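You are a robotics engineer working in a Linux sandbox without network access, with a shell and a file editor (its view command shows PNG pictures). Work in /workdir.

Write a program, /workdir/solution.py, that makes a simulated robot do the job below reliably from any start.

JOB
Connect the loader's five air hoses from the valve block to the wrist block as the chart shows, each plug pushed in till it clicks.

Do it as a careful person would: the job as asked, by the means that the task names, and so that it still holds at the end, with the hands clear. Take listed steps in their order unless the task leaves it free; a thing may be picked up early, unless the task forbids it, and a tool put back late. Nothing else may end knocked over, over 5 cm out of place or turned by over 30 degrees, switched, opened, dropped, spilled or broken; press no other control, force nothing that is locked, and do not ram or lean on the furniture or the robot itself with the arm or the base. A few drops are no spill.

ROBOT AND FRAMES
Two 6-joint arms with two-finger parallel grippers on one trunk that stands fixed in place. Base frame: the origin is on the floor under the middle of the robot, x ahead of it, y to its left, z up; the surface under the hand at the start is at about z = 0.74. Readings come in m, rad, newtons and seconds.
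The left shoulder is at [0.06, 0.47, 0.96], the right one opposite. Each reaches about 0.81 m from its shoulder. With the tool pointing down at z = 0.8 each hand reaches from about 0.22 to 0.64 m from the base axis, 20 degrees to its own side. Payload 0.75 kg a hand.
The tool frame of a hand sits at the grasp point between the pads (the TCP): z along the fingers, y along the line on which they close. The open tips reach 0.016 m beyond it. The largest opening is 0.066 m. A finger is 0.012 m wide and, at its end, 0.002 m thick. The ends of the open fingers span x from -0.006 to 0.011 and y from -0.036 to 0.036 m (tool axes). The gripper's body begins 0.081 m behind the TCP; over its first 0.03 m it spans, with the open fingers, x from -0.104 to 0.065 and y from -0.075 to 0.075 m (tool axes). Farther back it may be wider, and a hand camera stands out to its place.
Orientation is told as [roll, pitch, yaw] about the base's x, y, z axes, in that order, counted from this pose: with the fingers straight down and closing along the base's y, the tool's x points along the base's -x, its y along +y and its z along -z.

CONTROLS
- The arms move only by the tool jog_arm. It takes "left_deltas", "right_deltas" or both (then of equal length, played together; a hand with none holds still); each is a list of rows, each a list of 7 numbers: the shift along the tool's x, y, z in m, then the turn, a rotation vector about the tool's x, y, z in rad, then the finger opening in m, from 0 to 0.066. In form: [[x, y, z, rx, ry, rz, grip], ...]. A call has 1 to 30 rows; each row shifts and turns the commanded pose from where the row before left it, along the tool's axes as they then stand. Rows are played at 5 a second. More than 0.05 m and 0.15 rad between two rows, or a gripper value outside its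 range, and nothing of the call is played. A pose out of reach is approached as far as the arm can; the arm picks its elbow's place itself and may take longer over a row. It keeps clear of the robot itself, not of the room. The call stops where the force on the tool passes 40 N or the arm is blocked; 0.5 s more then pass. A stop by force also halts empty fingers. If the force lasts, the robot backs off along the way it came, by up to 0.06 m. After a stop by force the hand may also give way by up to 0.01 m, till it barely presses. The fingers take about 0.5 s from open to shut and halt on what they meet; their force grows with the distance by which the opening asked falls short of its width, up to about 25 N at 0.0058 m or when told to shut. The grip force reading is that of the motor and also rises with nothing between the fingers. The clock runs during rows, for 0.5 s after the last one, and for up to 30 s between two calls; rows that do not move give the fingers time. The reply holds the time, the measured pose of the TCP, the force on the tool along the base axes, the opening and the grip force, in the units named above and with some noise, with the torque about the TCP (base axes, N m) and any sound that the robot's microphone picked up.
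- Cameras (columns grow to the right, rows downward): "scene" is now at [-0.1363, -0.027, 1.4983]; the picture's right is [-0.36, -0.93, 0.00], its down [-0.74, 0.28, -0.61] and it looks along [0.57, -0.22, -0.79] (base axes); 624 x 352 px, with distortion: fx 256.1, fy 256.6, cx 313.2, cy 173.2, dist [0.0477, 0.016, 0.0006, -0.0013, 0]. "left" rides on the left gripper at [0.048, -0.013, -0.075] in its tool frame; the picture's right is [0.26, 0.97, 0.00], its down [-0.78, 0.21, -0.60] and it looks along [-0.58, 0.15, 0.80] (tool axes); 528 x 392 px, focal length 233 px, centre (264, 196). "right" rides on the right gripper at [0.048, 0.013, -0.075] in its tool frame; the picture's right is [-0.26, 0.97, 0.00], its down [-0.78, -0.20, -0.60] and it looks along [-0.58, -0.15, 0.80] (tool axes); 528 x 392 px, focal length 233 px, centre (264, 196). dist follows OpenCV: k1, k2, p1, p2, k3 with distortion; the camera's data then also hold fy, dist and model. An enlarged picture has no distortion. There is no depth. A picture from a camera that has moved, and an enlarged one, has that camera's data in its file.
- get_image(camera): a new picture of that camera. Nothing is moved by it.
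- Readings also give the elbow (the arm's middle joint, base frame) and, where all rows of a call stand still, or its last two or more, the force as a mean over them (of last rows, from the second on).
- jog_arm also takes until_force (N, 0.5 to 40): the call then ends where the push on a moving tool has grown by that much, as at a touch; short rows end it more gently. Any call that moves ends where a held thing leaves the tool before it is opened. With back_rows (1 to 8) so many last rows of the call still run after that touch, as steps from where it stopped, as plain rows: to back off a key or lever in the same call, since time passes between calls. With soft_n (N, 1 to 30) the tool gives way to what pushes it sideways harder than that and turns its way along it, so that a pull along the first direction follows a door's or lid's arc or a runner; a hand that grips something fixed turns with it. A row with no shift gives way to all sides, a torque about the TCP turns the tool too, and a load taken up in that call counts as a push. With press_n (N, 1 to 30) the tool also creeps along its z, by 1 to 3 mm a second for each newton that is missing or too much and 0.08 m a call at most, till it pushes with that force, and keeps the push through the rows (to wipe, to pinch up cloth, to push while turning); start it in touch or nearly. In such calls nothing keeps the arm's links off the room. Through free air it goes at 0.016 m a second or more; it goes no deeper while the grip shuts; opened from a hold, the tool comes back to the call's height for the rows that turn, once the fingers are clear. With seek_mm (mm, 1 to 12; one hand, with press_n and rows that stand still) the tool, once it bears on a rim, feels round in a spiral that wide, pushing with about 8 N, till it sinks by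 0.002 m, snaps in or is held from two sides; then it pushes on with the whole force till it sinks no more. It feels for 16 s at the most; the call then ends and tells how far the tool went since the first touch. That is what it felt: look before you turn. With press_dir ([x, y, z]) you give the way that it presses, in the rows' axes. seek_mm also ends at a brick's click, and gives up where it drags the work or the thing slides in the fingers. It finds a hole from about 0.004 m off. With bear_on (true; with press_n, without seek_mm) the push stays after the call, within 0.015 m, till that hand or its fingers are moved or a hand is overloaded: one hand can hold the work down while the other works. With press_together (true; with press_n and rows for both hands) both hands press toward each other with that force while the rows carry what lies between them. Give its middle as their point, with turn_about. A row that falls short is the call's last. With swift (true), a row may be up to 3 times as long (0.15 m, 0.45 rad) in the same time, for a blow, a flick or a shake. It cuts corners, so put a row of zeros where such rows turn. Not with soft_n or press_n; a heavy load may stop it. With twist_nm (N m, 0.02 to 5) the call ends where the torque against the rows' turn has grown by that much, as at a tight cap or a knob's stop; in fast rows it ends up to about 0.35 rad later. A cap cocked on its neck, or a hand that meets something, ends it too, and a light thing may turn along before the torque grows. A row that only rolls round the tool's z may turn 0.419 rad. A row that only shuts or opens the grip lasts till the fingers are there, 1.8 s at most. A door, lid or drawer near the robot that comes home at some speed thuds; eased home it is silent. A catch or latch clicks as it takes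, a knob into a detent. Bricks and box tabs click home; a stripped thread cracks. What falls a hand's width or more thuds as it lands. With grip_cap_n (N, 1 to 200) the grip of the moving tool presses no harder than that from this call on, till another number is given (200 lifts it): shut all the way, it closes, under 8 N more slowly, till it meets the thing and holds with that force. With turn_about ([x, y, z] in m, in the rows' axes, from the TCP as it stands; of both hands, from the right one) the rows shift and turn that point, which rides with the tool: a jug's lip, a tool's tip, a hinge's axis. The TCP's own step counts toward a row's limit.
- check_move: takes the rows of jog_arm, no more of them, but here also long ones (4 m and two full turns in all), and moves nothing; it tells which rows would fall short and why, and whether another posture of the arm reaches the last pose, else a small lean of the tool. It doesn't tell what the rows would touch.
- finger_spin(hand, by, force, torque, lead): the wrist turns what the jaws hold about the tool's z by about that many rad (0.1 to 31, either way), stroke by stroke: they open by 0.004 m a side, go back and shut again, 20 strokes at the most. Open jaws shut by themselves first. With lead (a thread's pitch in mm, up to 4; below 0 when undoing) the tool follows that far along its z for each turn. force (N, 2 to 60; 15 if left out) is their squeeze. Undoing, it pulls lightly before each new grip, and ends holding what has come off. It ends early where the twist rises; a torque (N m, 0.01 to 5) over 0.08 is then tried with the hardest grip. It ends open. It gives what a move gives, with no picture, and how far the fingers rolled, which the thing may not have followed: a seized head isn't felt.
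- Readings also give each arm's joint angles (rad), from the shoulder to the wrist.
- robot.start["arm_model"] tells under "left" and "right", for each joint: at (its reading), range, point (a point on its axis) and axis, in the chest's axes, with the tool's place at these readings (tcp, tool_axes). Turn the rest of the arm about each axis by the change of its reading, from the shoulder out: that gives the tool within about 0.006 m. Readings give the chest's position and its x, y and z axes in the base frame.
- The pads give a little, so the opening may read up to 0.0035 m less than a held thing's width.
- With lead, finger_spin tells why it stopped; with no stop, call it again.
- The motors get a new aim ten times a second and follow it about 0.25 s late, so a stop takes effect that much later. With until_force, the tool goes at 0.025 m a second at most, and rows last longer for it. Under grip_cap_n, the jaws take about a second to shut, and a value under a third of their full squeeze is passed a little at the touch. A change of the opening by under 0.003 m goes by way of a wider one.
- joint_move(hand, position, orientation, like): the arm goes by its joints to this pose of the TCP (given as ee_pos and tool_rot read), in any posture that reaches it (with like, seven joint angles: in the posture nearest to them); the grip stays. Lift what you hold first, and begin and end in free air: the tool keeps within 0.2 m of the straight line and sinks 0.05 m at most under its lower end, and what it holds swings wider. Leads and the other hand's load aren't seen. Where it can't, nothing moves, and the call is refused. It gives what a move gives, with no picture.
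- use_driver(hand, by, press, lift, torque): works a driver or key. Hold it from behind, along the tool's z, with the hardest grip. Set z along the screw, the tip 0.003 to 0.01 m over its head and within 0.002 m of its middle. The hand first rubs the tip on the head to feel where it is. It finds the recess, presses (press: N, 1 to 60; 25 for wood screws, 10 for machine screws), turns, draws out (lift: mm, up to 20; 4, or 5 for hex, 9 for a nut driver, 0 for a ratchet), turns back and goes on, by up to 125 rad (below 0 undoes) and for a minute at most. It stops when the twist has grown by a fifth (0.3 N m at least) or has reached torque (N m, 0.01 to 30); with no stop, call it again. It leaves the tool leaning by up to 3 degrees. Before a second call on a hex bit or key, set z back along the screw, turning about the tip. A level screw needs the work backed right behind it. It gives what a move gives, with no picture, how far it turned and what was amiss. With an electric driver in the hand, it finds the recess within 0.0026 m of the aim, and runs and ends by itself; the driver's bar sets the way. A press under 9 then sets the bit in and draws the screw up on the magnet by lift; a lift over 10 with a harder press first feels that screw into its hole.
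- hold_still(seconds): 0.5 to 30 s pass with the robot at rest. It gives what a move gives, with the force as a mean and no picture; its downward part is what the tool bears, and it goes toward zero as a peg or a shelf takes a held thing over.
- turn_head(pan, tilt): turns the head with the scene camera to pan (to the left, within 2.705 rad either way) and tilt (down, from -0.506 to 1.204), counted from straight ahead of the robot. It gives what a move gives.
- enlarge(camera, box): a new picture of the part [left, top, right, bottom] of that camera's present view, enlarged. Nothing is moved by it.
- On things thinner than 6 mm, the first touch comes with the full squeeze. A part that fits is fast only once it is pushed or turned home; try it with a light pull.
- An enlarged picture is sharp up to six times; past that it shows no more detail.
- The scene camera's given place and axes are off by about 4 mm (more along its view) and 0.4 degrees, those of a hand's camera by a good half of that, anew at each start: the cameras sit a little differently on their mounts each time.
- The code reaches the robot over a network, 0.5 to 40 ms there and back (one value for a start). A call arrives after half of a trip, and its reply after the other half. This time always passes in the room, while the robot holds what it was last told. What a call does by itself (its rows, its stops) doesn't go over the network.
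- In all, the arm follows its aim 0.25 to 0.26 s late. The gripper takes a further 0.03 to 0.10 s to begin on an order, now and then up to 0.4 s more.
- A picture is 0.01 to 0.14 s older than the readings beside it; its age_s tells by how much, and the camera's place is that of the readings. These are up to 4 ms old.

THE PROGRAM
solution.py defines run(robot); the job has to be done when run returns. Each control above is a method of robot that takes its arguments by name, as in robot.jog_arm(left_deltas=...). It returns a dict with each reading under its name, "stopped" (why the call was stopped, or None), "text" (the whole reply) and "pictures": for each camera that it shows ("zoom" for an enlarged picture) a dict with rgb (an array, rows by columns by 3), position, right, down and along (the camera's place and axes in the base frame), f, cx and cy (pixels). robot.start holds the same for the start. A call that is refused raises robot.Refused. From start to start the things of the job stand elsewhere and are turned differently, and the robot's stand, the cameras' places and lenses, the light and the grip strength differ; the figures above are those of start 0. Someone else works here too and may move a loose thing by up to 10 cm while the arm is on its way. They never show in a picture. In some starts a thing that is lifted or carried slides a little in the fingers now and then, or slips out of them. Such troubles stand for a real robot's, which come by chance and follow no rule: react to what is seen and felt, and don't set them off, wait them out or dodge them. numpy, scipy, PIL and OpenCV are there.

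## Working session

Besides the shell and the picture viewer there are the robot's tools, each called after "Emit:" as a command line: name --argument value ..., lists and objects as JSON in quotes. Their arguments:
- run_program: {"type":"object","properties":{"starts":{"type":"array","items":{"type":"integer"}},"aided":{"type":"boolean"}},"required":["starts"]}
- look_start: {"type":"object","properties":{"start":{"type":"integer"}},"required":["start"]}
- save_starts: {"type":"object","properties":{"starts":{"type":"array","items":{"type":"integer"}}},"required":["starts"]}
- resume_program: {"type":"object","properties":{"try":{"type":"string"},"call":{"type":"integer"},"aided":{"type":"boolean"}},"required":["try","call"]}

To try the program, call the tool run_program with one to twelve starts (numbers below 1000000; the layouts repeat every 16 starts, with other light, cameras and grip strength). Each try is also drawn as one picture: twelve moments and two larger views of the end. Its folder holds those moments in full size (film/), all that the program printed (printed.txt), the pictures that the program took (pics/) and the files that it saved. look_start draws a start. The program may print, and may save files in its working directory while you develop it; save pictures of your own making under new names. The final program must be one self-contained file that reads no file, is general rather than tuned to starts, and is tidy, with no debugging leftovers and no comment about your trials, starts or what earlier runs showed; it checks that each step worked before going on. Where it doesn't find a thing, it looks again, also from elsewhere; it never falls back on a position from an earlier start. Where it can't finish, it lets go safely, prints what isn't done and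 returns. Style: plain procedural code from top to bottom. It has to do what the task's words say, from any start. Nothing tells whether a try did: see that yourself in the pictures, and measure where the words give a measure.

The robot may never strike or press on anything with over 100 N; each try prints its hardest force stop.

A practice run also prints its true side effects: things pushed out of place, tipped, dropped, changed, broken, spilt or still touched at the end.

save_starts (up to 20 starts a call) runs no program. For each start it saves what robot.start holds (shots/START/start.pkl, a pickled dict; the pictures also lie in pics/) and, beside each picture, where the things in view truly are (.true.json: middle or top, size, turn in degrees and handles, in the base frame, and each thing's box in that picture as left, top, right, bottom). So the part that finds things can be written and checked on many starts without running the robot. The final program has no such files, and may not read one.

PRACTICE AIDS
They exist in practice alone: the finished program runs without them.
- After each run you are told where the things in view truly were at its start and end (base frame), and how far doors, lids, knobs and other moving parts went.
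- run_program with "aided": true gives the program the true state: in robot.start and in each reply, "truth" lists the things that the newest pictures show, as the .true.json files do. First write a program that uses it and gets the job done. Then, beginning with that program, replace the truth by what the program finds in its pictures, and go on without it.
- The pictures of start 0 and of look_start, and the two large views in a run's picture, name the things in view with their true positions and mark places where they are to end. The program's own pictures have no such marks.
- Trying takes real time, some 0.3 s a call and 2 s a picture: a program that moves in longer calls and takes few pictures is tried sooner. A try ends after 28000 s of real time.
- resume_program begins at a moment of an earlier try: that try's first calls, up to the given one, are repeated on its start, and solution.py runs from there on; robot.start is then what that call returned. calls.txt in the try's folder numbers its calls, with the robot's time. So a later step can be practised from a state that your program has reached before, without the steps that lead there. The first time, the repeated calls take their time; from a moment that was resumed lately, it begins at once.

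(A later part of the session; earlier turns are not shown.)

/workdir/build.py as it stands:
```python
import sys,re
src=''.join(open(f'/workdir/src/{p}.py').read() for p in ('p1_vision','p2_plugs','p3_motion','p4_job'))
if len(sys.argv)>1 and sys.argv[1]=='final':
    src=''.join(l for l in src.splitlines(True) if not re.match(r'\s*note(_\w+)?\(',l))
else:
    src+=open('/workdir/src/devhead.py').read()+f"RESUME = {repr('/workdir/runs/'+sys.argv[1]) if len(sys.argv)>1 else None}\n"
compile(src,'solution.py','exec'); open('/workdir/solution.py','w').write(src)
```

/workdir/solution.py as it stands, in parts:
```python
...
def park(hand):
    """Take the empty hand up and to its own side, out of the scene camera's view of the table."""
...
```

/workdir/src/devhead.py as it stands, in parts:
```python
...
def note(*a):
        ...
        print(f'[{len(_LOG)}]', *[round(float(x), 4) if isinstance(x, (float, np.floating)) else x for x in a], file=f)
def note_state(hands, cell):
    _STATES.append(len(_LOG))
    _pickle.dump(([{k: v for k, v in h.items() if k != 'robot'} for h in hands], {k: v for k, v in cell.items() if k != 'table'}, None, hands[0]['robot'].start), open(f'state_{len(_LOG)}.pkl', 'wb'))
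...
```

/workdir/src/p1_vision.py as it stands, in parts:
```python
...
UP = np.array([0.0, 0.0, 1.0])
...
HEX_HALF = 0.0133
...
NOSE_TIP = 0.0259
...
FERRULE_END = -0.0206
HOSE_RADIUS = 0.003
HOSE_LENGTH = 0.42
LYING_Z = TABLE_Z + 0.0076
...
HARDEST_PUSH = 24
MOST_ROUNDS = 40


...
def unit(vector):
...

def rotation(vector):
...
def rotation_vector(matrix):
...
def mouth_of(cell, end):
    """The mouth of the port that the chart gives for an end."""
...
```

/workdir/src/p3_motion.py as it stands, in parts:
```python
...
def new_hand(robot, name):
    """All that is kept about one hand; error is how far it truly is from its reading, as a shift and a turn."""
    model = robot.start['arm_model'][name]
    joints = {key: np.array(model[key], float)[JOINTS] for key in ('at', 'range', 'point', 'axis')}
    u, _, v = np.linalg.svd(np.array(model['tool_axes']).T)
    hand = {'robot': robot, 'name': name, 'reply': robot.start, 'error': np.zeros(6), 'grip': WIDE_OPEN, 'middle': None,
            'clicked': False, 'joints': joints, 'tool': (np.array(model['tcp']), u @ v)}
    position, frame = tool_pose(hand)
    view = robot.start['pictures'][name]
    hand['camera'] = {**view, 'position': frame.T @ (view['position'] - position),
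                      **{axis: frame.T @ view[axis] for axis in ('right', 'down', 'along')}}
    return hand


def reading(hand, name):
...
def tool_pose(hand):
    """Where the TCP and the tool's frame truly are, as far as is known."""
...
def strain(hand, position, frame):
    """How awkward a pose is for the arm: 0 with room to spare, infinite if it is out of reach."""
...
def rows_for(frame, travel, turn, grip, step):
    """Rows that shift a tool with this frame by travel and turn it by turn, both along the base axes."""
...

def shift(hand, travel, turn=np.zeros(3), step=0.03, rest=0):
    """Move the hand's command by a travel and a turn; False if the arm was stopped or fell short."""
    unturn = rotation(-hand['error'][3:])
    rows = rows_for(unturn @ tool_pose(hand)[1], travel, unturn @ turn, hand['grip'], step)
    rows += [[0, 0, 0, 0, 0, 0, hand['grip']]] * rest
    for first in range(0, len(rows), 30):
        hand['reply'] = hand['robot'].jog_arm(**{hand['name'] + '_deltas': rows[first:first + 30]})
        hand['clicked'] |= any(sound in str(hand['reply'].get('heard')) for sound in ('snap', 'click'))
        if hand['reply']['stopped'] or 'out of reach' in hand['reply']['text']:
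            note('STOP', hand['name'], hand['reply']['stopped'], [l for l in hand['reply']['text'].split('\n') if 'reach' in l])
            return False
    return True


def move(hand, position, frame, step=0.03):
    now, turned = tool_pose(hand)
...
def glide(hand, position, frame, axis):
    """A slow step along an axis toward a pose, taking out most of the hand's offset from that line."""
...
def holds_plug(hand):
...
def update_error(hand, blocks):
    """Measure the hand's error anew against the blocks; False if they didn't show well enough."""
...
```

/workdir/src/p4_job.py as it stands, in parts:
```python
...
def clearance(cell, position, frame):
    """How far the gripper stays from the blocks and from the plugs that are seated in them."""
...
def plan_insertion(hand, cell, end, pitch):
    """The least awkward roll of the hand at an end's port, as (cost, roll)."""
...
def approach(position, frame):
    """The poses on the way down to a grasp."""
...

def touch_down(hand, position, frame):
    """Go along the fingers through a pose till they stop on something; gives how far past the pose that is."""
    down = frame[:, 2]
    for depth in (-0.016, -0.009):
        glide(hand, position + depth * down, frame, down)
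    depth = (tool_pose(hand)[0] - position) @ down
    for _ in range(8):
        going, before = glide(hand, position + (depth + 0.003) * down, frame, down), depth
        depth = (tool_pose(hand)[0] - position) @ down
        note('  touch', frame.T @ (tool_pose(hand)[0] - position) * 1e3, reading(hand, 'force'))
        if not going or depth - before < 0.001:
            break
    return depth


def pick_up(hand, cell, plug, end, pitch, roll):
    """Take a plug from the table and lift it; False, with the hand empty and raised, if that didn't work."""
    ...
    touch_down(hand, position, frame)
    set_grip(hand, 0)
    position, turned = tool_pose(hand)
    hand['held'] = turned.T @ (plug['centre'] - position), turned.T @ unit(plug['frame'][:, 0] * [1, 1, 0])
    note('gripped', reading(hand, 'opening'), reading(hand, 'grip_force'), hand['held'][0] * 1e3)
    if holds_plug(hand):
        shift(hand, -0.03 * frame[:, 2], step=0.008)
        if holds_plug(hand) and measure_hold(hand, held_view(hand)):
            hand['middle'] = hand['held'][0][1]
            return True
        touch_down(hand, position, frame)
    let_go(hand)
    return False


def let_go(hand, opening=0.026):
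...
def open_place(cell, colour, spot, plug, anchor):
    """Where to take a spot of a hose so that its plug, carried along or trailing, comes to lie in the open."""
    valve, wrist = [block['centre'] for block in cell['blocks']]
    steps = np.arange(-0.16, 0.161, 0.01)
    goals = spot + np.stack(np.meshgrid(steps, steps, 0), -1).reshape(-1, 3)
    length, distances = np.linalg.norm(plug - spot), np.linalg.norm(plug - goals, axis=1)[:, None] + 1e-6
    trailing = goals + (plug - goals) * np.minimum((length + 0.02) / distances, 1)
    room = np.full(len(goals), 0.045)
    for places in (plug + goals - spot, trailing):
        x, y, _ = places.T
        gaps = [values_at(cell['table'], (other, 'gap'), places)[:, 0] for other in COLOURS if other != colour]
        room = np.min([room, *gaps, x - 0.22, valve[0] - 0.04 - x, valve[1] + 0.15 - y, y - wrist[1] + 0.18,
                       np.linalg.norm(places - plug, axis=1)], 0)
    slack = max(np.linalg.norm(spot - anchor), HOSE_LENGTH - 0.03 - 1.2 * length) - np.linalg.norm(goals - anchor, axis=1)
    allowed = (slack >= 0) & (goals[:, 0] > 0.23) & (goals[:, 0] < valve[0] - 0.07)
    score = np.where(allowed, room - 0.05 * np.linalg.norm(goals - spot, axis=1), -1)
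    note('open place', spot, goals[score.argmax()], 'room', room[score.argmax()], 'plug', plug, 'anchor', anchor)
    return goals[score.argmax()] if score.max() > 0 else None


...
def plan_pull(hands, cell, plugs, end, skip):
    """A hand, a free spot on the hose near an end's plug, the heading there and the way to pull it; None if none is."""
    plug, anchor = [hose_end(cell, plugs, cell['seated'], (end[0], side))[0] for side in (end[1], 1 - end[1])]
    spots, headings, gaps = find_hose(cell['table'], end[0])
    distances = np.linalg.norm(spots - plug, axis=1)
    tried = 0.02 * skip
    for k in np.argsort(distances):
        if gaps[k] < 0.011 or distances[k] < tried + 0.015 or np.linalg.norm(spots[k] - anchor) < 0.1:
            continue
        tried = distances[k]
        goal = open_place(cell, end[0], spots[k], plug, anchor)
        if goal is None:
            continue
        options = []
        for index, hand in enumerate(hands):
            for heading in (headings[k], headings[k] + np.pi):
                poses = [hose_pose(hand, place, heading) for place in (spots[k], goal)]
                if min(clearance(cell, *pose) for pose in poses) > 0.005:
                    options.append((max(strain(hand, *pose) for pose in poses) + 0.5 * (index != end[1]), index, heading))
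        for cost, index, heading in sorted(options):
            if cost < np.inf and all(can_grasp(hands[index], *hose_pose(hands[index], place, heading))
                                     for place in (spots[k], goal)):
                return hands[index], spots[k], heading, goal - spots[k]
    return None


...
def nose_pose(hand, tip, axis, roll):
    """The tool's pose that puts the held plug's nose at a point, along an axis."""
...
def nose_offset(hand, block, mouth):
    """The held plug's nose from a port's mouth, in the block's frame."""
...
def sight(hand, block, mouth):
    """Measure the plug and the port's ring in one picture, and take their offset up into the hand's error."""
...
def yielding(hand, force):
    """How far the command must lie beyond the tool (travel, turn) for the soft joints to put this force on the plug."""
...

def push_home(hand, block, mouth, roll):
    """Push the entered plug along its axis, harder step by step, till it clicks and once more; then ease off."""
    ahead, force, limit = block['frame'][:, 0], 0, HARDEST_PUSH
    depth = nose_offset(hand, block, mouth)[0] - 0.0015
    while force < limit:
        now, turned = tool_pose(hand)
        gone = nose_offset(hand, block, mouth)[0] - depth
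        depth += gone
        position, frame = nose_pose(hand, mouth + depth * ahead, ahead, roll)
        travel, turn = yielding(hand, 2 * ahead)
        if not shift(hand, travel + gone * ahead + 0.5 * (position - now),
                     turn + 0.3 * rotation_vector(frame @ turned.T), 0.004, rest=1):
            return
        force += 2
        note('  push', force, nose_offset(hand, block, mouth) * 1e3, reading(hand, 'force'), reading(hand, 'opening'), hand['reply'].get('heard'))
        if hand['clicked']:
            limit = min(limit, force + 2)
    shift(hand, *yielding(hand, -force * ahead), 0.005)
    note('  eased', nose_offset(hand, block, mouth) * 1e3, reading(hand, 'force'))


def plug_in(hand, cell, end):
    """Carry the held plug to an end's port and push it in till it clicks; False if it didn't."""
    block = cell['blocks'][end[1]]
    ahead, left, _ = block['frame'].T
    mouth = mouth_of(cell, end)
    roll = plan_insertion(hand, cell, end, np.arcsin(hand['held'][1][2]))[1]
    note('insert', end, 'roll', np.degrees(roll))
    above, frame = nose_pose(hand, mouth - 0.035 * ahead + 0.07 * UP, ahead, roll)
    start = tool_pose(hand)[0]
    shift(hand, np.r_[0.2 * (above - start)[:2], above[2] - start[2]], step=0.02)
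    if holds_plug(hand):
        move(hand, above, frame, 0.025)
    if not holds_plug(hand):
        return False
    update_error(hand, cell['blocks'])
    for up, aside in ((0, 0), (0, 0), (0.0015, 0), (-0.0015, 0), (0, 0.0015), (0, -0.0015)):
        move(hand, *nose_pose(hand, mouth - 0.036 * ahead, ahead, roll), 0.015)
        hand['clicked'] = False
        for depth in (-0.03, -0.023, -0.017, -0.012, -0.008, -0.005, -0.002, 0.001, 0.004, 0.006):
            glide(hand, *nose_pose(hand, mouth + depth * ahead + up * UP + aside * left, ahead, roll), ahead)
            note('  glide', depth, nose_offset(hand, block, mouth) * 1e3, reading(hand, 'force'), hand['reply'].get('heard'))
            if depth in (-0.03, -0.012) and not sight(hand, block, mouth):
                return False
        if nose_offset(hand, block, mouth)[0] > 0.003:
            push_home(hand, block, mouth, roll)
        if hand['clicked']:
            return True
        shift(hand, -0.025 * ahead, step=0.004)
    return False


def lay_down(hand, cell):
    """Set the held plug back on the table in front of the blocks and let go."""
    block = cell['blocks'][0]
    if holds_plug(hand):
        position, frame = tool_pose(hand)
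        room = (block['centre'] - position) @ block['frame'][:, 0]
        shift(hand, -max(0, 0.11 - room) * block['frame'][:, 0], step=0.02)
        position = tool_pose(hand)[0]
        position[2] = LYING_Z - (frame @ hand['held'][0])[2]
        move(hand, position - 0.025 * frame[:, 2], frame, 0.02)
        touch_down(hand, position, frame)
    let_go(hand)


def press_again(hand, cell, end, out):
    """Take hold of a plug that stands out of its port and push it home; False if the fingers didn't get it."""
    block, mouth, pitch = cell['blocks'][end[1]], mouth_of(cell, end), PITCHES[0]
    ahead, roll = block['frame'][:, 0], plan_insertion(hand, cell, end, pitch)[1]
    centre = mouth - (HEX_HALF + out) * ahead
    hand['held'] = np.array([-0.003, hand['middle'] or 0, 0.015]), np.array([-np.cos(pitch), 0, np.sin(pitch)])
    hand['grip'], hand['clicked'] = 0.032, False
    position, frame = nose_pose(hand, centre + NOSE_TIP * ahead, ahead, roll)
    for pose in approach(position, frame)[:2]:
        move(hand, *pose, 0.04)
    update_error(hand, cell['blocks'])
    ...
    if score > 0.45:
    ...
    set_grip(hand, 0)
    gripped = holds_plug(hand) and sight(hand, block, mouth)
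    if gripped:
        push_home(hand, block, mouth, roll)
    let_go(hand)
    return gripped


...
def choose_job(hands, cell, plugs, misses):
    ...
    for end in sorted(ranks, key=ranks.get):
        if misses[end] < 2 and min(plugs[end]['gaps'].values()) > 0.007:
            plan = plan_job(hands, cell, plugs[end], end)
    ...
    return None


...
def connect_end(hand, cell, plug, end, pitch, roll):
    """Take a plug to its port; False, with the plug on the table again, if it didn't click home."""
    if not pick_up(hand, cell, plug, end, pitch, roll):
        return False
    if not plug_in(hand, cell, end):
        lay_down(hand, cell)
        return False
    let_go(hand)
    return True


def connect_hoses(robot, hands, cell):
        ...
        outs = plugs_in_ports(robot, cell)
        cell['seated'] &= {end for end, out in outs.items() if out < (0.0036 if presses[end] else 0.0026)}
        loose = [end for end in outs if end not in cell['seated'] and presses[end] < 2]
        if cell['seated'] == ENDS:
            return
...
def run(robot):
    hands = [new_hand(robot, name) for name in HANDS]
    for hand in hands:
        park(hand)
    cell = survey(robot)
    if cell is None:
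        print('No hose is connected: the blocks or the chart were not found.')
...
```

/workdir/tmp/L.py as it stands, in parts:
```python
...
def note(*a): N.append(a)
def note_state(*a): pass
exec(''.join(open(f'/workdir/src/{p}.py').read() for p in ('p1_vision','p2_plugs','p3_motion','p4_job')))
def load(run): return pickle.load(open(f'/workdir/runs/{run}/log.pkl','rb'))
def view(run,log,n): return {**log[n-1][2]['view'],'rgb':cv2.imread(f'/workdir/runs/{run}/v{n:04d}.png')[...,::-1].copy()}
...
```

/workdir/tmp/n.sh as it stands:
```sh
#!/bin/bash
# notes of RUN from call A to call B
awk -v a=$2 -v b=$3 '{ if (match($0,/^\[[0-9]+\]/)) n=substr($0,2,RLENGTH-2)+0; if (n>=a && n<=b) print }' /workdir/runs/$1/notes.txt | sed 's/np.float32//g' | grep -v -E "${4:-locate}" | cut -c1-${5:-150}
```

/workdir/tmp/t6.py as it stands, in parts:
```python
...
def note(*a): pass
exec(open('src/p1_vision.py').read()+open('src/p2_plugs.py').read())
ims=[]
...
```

```bash
cd /workdir; tmp/n.sh 022_start1 474 523 "locate|check" 170; ls tmp/*.py | tr '\n' ' '
```

```text
[474] == after ('green', 1) seated 499.0
[478] plugs 
     ('green', 0) [0.227 0.039] 108 gap 100 risk 0.00
[479] plan ('green', 0) left pitch 26.0 roll 16.0 cost 0.9348
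[482] near [((0.9174118), {'blue': (0.1), 'red': (0.1), 'yellow': (0.1), 'white': (0.1)})]
[482] close 0.6221 [ 1.89   6.486 -5.084] [-1.11   0.486 -5.084] [-0.33   0.943  0.038]
[483] plan ('green', 0) left pitch 26.0 roll 16.0 cost 0.8187
[485] near [((0.83651084), {'blue': (0.1), 'red': (0.1), 'yellow': (0.1), 'white': (0.07009367)})]
[485] close 0.6559 [-1.438  0.479  0.182] [-1.438  0.479 -4.902] [-0.311  0.949  0.046]
[488]   touch [ 0.329 -1.677 -8.927] [ 5.3 -9.7 -3.3]
[489] gripped 0.0139 33.4 [-2.713  2.612 24.045]
[491] hold 0.564 [-3.898  2.596 24.681] [-0.93   0.025  0.367] 0.0139
[491] insert ('green', 0) roll -8.0
[493] STOP left None ['left hand out of reach, approached as far as the arm can: row 2 (row 2: joint 5 at its end (1 is at the shoulder); short by 0.01 m and 0.122 rad)']
[494] error left [-4.886  1.509 -2.126] [-1.086  1.207  0.312]
[496]   glide -0.03 [-33.875   3.192  -5.221] [-1.1  1.4 -3. ] None
[497] hold 0.6045 [-3.696  2.817 24.18 ] [-0.929  0.029  0.369] 0.0139
[497] ring [-1.6    0.945] size -0.0005 arc 53 height 0.6779 rms 0.0608
[497] sight [-0.08  -1.601  0.984] nose [-34.313   1.984  -3.941]
[498]   glide -0.023 [-21.7    -1.751   7.506] [-4.8  5.1 -1.2] None
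[499]   glide -0.017 [-16.836  -1.403   8.711] [-6.8  7.9  1.5] None
[500]   glide -0.012 [-11.784  -0.449   2.927] [-7.   8.2  1.5] None
[501] hold 0.5949 [-3.677  3.066 24.434] [-0.931  0.031  0.363] 0.0139
[501] ring [0.132 0.295] size 0.0002 arc 46 height 0.6643 rms 0.1001
[501] sight [0.023 0.132 0.28 ] nose [-11.679  -0.046   3.083]
[502]   glide -0.008 [-6.841  0.076  1.374] [-6.8  8.2  0.7] None
[503]   glide -0.005 [-5.228  0.544  0.922] [-6.8  7.7  1.4] None
[504]   glide -0.002 [-1.752  0.317 -0.22 ] [-7.7  9.   1. ] None
[505]   glide 0.001 [ 0.32   0.581 -0.443] [-6.6  8.1  0.7] None
[506]   glide 0.004 [ 3.011 -1.184  0.512] [-9.3  9.   1.6] None
[507]   glide 0.006 [ 3.127 -2.299 -1.238] [-10.9   9.9   1.9] None
[508]   push 2 [ 3.128 -2.751 -1.335] [-8.3  4.9  2.2] 0.0139 None
[509]   push 4 [ 3.228 -2.787 -1.038] [-8.9  2.5  1.9] 0.0139 None
[510]   push 6 [ 3.271 -2.718 -0.964] [-11.9   4.3   1. ] 0.0139 None
[511]   push 8 [ 3.179 -2.572 -3.271] [-10.3  -0.9  -0.4] 0.0139 None
[512]   push 10 [ 3.378 -2.228 -3.174] [-12.8  -0.7  -1. ] 0.0139 None
[513]   push 12 [ 3.878 -2.069 -2.873] [-12.9  -3.7  -1.5] 0.0139 None
[514]   push 14 [ 3.977 -1.601 -2.575] [-13.6  -2.2  -2.6] 0.0138 None
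[515]   push 16 [11.8    3.123  2.635] [ -3.9 -13.6  -4.1] 0.0138 None
[516]   push 18 [16.359  3.03   7.762] [-25.1   7.9  -2.9] 0.0138 None
[517] STOP left stopped in row 4 (left hand): the held thing left the tool; the commanded pose is now the measured one []
[520]   glide -0.03 [-35.933  -0.538   0.139] [-3.   2.3 -2.5] None
[523] == after ('green', 0) FAILED 552.9
tmp/L.py tmp/an1.py tmp/an10.py tmp/an11.py tmp/an2.py tmp/an3.py tmp/an4.py tmp/an5.py tmp/an6.py tmp/an7.py tmp/an8.py tmp/an9.py tmp/c.py tmp/holds.py tmp/mont.py tmp/t1.py tmp/t10.py tmp/t11.py tmp/t12.py tmp/t13.py tmp/t2.py tmp/t3.py tmp/t4.py tmp/t5.py tmp/t6.py tmp/t7.py tmp/t8.py tmp/t9.py 
```

```bash
cd /workdir; tmp/n.sh 022_start4 150 186 "locate|check" 170;  tmp/n.sh 022_start1 207 229 "locate|check" 170
```

```text
[150] == after ('green', 1) seated 166.6
[154] plugs 
     ('green', 0) [0.265 0.038] 108 gap 21 risk 0.00 
     ('red', 0) [0.36 0.14] 88 gap 66 risk 0.00 
     ('red', 1) [ 0.339 -0.321] -80 gap 57 risk 0.00 
     ('white', 0) [0.285 0.215] 92 gap 52 risk 0.00 
     ('blue', 1) [ 0.27  -0.248] -84 gap 31 risk 0.00 
     ('blue', 0) [0.224 0.214] 92 gap 52 risk 0.00 
     ('white', 1) [ 0.311 -0.246] -96 gap 16 risk 0.29
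[155] plan ('green', 0) left pitch 20.0 roll 8.0 cost 0.7227
[158] near [((0.9452075), {'blue': (0.0150625), 'red': (0.1), 'yellow': (0.1), 'white': (0.03580814)})]
[158] close 0.5672 [-4.91  -1.327  1.946] [ 2.09  -4.327  1.946] [-0.301  0.954 -0.004]
[159] plan ('green', 0) left pitch 20.0 roll 8.0 cost 0.7111
[161] near [((0.8551054), {'blue': (0.0120625), 'red': (0.1), 'yellow': (0.1), 'white': (0.040531248)})]
[161] close 0.4302 [-3.522  6.043 -2.182] [ 3.478 -2.957 -0.236] [-0.309  0.951  0.029]
[164]   touch [ 0.286 -0.191 -7.417] [ 5.4 -9.1 -3.7]
[165]   touch [ 0.189  0.826 -7.337] [ 5.3 -8.2 -1. ]
[166] gripped 0.0158 32.7 [-2.445  1.304 20.959]
[168] hold 0.5299 [ 2.332  2.221 18.304] [-0.949  0.024  0.314] 0.0158
[168] insert ('green', 0) roll -16.0
[171] error left [-4.256 -8.649  3.366] [ 0.339 -3.03  -0.535]
[173]   glide -0.03 [-32.424   0.303   1.854] [-5.1  3.7  1.8] None
[174] hold 0.6321 [ 5.016  1.561 15.86 ] [-0.984  0.002  0.176] 0.0141
[174] ring [-0.489  0.03 ] size 0.0114 arc 72 height 0.5942 rms 0.0547
[174] sight [ 1.464 -0.578 -0.839] nose [-34.548   0.044   6.179]
[175]   glide -0.023 [-23.555   0.586  -0.509] [-7.6  6.4  1.5] None
[176]   glide -0.017 [-17.642   0.184   1.051] [-8.   6.2  1.1] None
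[177]   glide -0.012 [-12.401  -0.509   0.138] [-7.8  5.5  0.9] None
[178] hold 0.6363 [ 5.402  1.364 15.26 ] [-0.983  0.005  0.184] 0.0141
[178] ring [ 3.368 -0.414] size 0.009 arc 48 height 0.5801 rms 0.0571
[178] sight [ 0.861  3.262 -1.149] nose [-12.033   2.715  -0.672]
[179]   glide -0.008 [-8.831  0.699 -0.868] [-7.7  6.6  0.9] None
[180]   glide -0.005 [-4.955 -0.255 -0.412] [-7.7  6.8  0.9] None
[181]   glide -0.002 [-2.468  0.344 -0.406] [-8.5  6.6  1. ] None
[182]   glide 0.001 [1.992 0.179 0.374] [-7.7  6.5  0.9] None
[183]   glide 0.004 [ 2.608 -0.067 -1.139] [-7.   5.3  0.7] None
[184]   glide 0.006 [ 4.347 -0.255 -1.207] [-12.6   9.7   1.5] None
[185]   push 2 [ 5.609 -0.498 -1.253] [-10.6   5.4   3.3] 0.0141 None
[186]   push 4 [ 5.69  -0.493 -1.301] [-19.   11.6   1.7] 0.0141 None
[207] == after ('yellow', 1) seated 229.3
[211] plugs 
     ('white', 1) [ 0.333 -0.273] -88 gap 38 risk 0.00 
     ('white', 0) [0.328 0.188] 88 gap 37 risk 0.00 
     ('blue', 1) [ 0.29  -0.237] -88 gap 38 risk 0.00 
     ('blue', 0) [0.289 0.224] 88 gap 35 risk 0.00 
     ('green', 1) [ 0.224 -0.293] -88 gap 69 risk 1.14
[212] plan ('white', 1) right pitch 26.0 roll 0.0 cost 0.0847
[215] near [((0.91614926), {'blue': (0.038329367), 'red': (0.1), 'yellow': (0.1), 'green': (0.1)})]
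[215] close 0.5993 [ 0.345 -3.102 -7.597] [-0.655 -2.102 -7.597] [ 0.011 -1.     0.011]
[216] plan ('white', 1) right pitch 26.0 roll 0.0 cost 0.0847
[218] near [((0.83056855), {'blue': (0.040332463), 'red': (0.1), 'yellow': (0.1), 'green': (0.1)})]
[218] close 0.6102 [0.536 0.908 2.03 ] [-1.464  0.908 -5.567] [ 0.017 -1.    -0.009]
[221]   touch [-0.028  0.231 -4.965] [-0.8  1.3  2.4]
[222]   touch [-0.603 -0.01  -0.679] [-0.4  0.3  2.4]
[223]   touch [-0.651  0.088 -0.544] [-1.3  0.7  9.2]
[224] gripped 0.016 32.9 [-1.657  0.043 14.398]
[226] hold 0.5545 [-3.346 -1.413 14.727] [-0.897  0.005  0.441] 0.016
[226] insert ('white', 1) roll -8.0
[227] HEARD thud
[229] == after ('white', 1) FAILED 252.8
```

```bash
cd /workdir; rm -rf tmp/src_bak2; cp -r src tmp/src_bak2; python3 - <<'E'
import re
def sub(path, old, new):
    s=open(path).read(); assert s.count(old)==1,(path,old,s.count(old)); open(path,'w').write(s.replace(old,new))
def fn(path,name,new):
    s=open(path).read(); m=re.search(r'^def '+name+r'\(.*?(?=\n\n\n|\Z)',s,re.S|re.M); assert m,name
    open(path,'w').write(s[:m.start()]+new.strip('\n')+s[m.end():])
P1,P3,P4='src/p1_vision.py','src/p3_motion.py','src/p4_job.py'
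sub(P1,"HOSE_RADIUS = 0.003\n","HOME_DEPTH = NOSE_TIP - HEX_HALF\nHOSE_RADIUS = 0.003\n")
sub(P3,"'clicked': False, 'joints'","'depths': [], 'clicked': False, 'joints'")
fn(P3,'shift','''
def shift(hand, travel, turn=np.zeros(3), step=0.03, rest=0):
    """Move the hand's command by a travel and a turn; False if the arm was stopped or fell short."""
    unturn, reached = rotation(-hand['error'][3:]), True
    rows = rows_for(unturn @ tool_pose(hand)[1], travel, unturn @ turn, hand['grip'], step)
    rows += [[0, 0, 0, 0, 0, 0, hand['grip']]] * rest
    for first in range(0, len(rows), 30):
        hand['reply'] = hand['robot'].jog_arm(**{hand['name'] + '_deltas': rows[first:first + 30]})
        hand['clicked'] |= any(sound in str(hand['reply'].get('heard')) for sound in ('snap', 'click'))
        reached &= 'out of reach' not in hand['reply']['text']
        note_stop(hand)
        if hand['reply']['stopped']:
            return False
    return reached
''')
sub('src/devhead.py',"def note_state(","""def note_stop(hand):
    if hand['reply']['stopped'] or 'out of reach' in hand['reply']['text']: note('STOP', hand['name'], hand['reply']['stopped'], [l for l in hand['reply']['text'].split('\\n') if 'reach' in l])
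def note_state(""")
sub('tmp/L.py',"def note_state(*a): pass\n","def note_state(*a): pass\ndef note_stop(*a): pass\n")
fn(P4,'touch_down','''
def touch_down(hand, position, frame):
    """Go along the fingers toward a pose, and on through it, till they stop on something."""
    down, stalls = frame[:, 2], 0
    depth = (tool_pose(hand)[0] - position) @ down
    for _ in range(12):
        aim = np.clip(-0.009, depth + 0.003, depth + 0.008)
        going, before = glide(hand, position + aim * down, frame, down), depth
        depth = (tool_pose(hand)[0] - position) @ down
        stalls = stalls + 1 if depth - before < 0.001 else 0
        note('  touch', frame.T @ (tool_pose(hand)[0] - position) * 1e3, reading(hand, 'force'))
        if not going or stalls == 3 or (stalls and reading(hand, 'force')[2] > 6):
            return
''')
sub(P4,"""    return goals[score.argmax()] if score.max() > 0 else None
""","""    return goals[score.argmax()], score.max() > 0
""")
sub(P4,'''"""Where to take a spot of a hose so that its plug, carried along or trailing, comes to lie in the open."""''',
 '''"""Where to take a spot of a hose so that its plug, carried or trailing, lies most openly; and if that is any good."""''')
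sub(P4,"""    score = np.where(allowed, room - 0.05 * np.linalg.norm(goals - spot, axis=1), -1)
""","""    score = room - 0.05 * np.linalg.norm(goals - spot, axis=1) - 1.0 * ~allowed
""")
sub(P4,"""        goal = open_place(cell, end[0], spots[k], plug, anchor)
        if goal is None:
""","""        goal, free = open_place(cell, end[0], spots[k], plug, anchor)
        if not free:
""")
fn(P4,'push_home','''
def push_home(hand, block, mouth, roll, lead):
    """Push the entered plug along its axis, harder step by step, till it clicks and once more; then ease off.

    The push is given up if the plug hasn't gone in by lead under a light one, or if the fingers slide along it.
    """
    ahead, force, limit = block['frame'][:, 0], 0, HARDEST_PUSH
    entered = nose_offset(hand, block, mouth)
    start, before, gone = mouth + block['frame'] @ entered, -0.0015, 0
    while force < limit:
        now, turned = tool_pose(hand)
        position, frame = nose_pose(hand, start + gone * ahead, ahead, roll)
        travel, turn = yielding(hand, 2 * ahead)
        if not shift(hand, travel + (gone - before) * ahead + 0.5 * (position - now),
                     turn + 0.3 * rotation_vector(frame @ turned.T), 0.004, rest=1):
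            return
        force, before, gone = force + 2, gone, nose_offset(hand, block, mouth)[0] - entered[0]
        note('  push', force, nose_offset(hand, block, mouth) * 1e3, reading(hand, 'force'), reading(hand, 'opening'), hand['reply'].get('heard'))
        if hand['clicked']:
            limit = min(limit, force + 2)
        if (force == 8 and gone < lead) or entered[0] + gone > HOME_DEPTH + 0.006 or reading(hand, 'force') @ ahead < -32:
            break
    shift(hand, *yielding(hand, -force * ahead), 0.005)
    note('  eased', nose_offset(hand, block, mouth) * 1e3, reading(hand, 'force'))


def holds_well(hand, cell, end, roll):
    """Whether the plug sits deep enough in the fingers, and so that they stay clear of the block when it is home."""
    ahead = cell['blocks'][end[1]]['frame'][:, 0]
    room = clearance(cell, *nose_pose(hand, mouth_of(cell, end) + HOME_DEPTH * ahead, ahead, roll))
    note('well', room * 1e3, hand['held'][0][2] * 1e3, np.array(hand['depths']) * 1e3)
    return room > 0.002 and hand['held'][0][2] < max(0.021, min(hand['depths'][:-1], default=0) + 0.005)
''')
fn(P4,'plug_in','''
def plug_in(hand, cell, end):
    """Carry the held plug to an end's port and push it in till it clicks; False if it didn't."""
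    block = cell['blocks'][end[1]]
    ahead, left, _ = block['frame'].T
    mouth = mouth_of(cell, end)
    roll = plan_insertion(hand, cell, end, np.arcsin(hand['held'][1][2]))[1]
    note('insert', end, 'roll', np.degrees(roll))
    if not holds_well(hand, cell, end, roll):
        return False
    above, frame = nose_pose(hand, mouth - 0.035 * ahead + 0.07 * UP, ahead, roll)
    start = tool_pose(hand)[0]
    shift(hand, np.r_[0.2 * (above - start)[:2], above[2] - start[2]], step=0.02)
    if holds_plug(hand):
        move(hand, above, frame, 0.025)
    if not holds_plug(hand):
        return False
    update_error(hand, cell['blocks'])
    for up, aside in ((0, 0), (0, 0), (0.0015, 0), (-0.0015, 0)):
        aim = mouth + up * UP + aside * left
        move(hand, *nose_pose(hand, aim - 0.036 * ahead, ahead, roll), 0.015)
        hand['clicked'] = False
        for depth in (-0.03, -0.023, -0.017, -0.012, -0.008, -0.005, -0.002, 0.001, 0.004, 0.006):
            glide(hand, *nose_pose(hand, aim + depth * ahead, ahead, roll), ahead)
            note('  glide', depth, nose_offset(hand, block, mouth) * 1e3, reading(hand, 'force'), hand['reply'].get('heard'))
            if depth in (-0.03, -0.012) and not (sight(hand, block, mouth) and holds_well(hand, cell, end, roll)):
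                return False
        if nose_offset(hand, block, mouth)[0] > 0.002:
            push_home(hand, block, mouth, roll, 0.0015)
        if hand['clicked']:
            return True
        shift(hand, -0.025 * ahead, step=0.004)
    return False
''')
sub(P4,"""    for up, aside in ((0, 0), (0, 0), (0.0015, 0), (-0.0015, 0)):
        aim = mouth + up * UP + aside * left
""","""    for higher in (0, 0, 0.0015, -0.0015):
        aim = mouth + higher * UP
""")
sub(P4,"""    block = cell['blocks'][end[1]]
    ahead, left, _ = block['frame'].T
    mouth = mouth_of(cell, end)
    roll =""","""    block, mouth = cell['blocks'][end[1]], mouth_of(cell, end)
    ahead = block['frame'][:, 0]
    roll =""")
fn(P4,'lay_down','''
def lay_down(hand, cell, end):
    """Set the held plug on a free part of the table and let go."""
    if holds_plug(hand):
        position, frame = tool_pose(hand)
        spot, axis = np.r_[position[:2], LYING_Z], unit(frame @ hand['held'][1] * [1, 1, 0])
        goal = open_place(cell, end[0], spot, spot, mouth_of(cell, (end[0], 1 - end[1])))[0]
        shift(hand, UP * max(0, 0.86 - position[2]), step=0.02)
        poses = [nose_pose(hand, goal + NOSE_TIP * rotation(UP * turn) @ axis, rotation(UP * turn) @ axis, roll)
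                 for turn in np.radians((0, -30, 30, -60, 60)) for roll in np.radians((0, -10, 10, -20, 20))]
        position, frame = min(poses, key=lambda pose: max(strain(hand, *pose), 0.2) + (clearance(cell, *pose) < 0.01))
        for pose in approach(position, frame)[:2]:
            move(hand, *pose, 0.025)
        touch_down(hand, position, frame)
    let_go(hand)
''')
sub(P4,"""            hand['middle'] = hand['held'][0][1]
""","""            hand['middle'] = hand['held'][0][1]
            hand['depths'].append(hand['held'][0][2])
""")
sub(P4,'''push it home; False if the fingers didn't get it."""''','''push it home; False if it didn't click."""''')
sub(P4,"""    gripped = holds_plug(hand) and sight(hand, block, mouth)
    if gripped:
        push_home(hand, block, mouth, roll)
    let_go(hand)
    return gripped
""","""    if holds_plug(hand) and sight(hand, block, mouth):
        push_home(hand, block, mouth, roll, -np.inf)
    let_go(hand)
    return hand['clicked']
""")
sub(P4,"        lay_down(hand, cell)\n        return False","        lay_down(hand, cell, end)\n        return False")
sub(P4,"""        cell['seated'] &= {end for end, out in outs.items() if out < (0.0036 if presses[end] else 0.0026)}
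        loose = [end for end in outs if end not in cell['seated'] and presses[end] < 2]
""","""        cell['seated'] = {end for end, out in outs.items()
                          if (end in cell['seated'] and out < 0.003) or (presses[end] and out < 0.0018)}
        loose = [end for end in outs if end not in cell['seated'] and presses[end] < 3]
""")
s=open(P4).read(); s=s.replace("misses[end] < 2","misses[end] < MOST_MISSES"); open(P4,'w').write(s)
sub(P1,"MOST_ROUNDS = 40\n","MOST_MISSES = 3\nMOST_ROUNDS = 50\n")
E
grep -n "lay_down" src/p4_job.py
```

```text
416:def lay_down(hand, cell, end):
505:        lay_down(hand, cell, end)
562:            lay_down(hand, cell)
```

```bash
cd /workdir; python3 - <<'E'
import re
def sub(path, old, new):
    s=open(path).read(); assert s.count(old)==1,(path,old,s.count(old)); open(path,'w').write(s.replace(old,new))
P4='src/p4_job.py'
sub(P4,"""    if not pick_up(hand, cell, plug, end, pitch, roll):
        return False
    if not plug_in(hand, cell, end):
        lay_down(hand, cell, end)
        return False
    let_go(hand)
    return True
""","""    seated = False
    try:
        seated = pick_up(hand, cell, plug, end, pitch, roll) and plug_in(hand, cell, end)
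    finally:
        if holds_plug(hand) and not seated:
            lay_down(hand, cell, end)
        if hand['grip'] == 0:
            let_go(hand)
    return seated
""")
s=open(P4).read(); m=re.search(r'^def lay_down\(.*?(?=\n\n\n|\Z)',s,re.S|re.M)
s=s[:m.start()]+'''def lay_down(hand, cell, end):
    """Set the held plug on a free part of the table."""
    position, frame = tool_pose(hand)
    spot, axis = np.r_[position[:2], LYING_Z], unit(frame @ hand['held'][1] * [1, 1, 0])
    goal = open_place(cell, end[0], spot, spot, mouth_of(cell, (end[0], 1 - end[1])))[0]
    shift(hand, UP * max(0, 0.86 - position[2]), step=0.02)
    axes = [rotation(UP * turn) @ axis for turn in np.radians((0, -30, 30, -60, 60))]
    poses = [nose_pose(hand, goal + NOSE_TIP * axis, axis, roll) for axis in axes for roll in np.radians((0, -10, 10, -20, 20))]
    position, frame = min(poses, key=lambda pose: max(strain(hand, *pose), 0.2) + (clearance(cell, *pose) < 0.01))
    for pose in approach(position, frame)[:2]:
        move(hand, *pose, 0.025)
    touch_down(hand, position, frame)'''+s[m.end():]
open(P4,'w').write(s)
sub(P4,"""        for hand in hands:
            lay_down(hand, cell)
            park(hand)
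""","""        for hand in hands:
            let_go(hand)
            park(hand)
""")
E
sed -n '/^def pick_up/,/^def let_go/p' src/p4_job.py; python3 build.py; python3 -m pyflakes solution.py 2>/dev/null | head
```

```text
def pick_up(hand, cell, plug, end, pitch, roll):
    """Take a plug from the table and lift it; False, with the hand empty and raised, if that didn't work."""
    hand['grip'] = 0.036
    for pose in approach(*grasp_pose(hand, plug, pitch, roll))[:2]:
        move(hand, *pose, 0.04)
    plug = look_closely(hand, plug)
    plan = plug and plan_job([hand], cell, plug, end)
    if not plan:
        return False
    position, frame = grasp_pose(hand, plug, *plan[1:])
    move(hand, position - 0.025 * frame[:, 2], frame, 0.01)
    plug = look_closely(hand, plug)
    if not plug:
        return False
    position, frame = grasp_pose(hand, plug, *plan[1:])
    hand['grip'] = 0.027 if hand['middle'] is None else 0.023
    touch_down(hand, position, frame)
    set_grip(hand, 0)
    position, turned = tool_pose(hand)
    hand['held'] = turned.T @ (plug['centre'] - position), turned.T @ unit(plug['frame'][:, 0] * [1, 1, 0])
    note('gripped', reading(hand, 'opening'), reading(hand, 'grip_force'), hand['held'][0] * 1e3)
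    if holds_plug(hand):
        shift(hand, -0.03 * frame[:, 2], step=0.008)
        if holds_plug(hand) and measure_hold(hand, held_view(hand)):
            hand['middle'] = hand['held'][0][1]
            hand['depths'].append(hand['held'][0][2])
            return True
        touch_down(hand, position, frame)
    let_go(hand)
    return False


def let_go(hand, opening=0.026):
```

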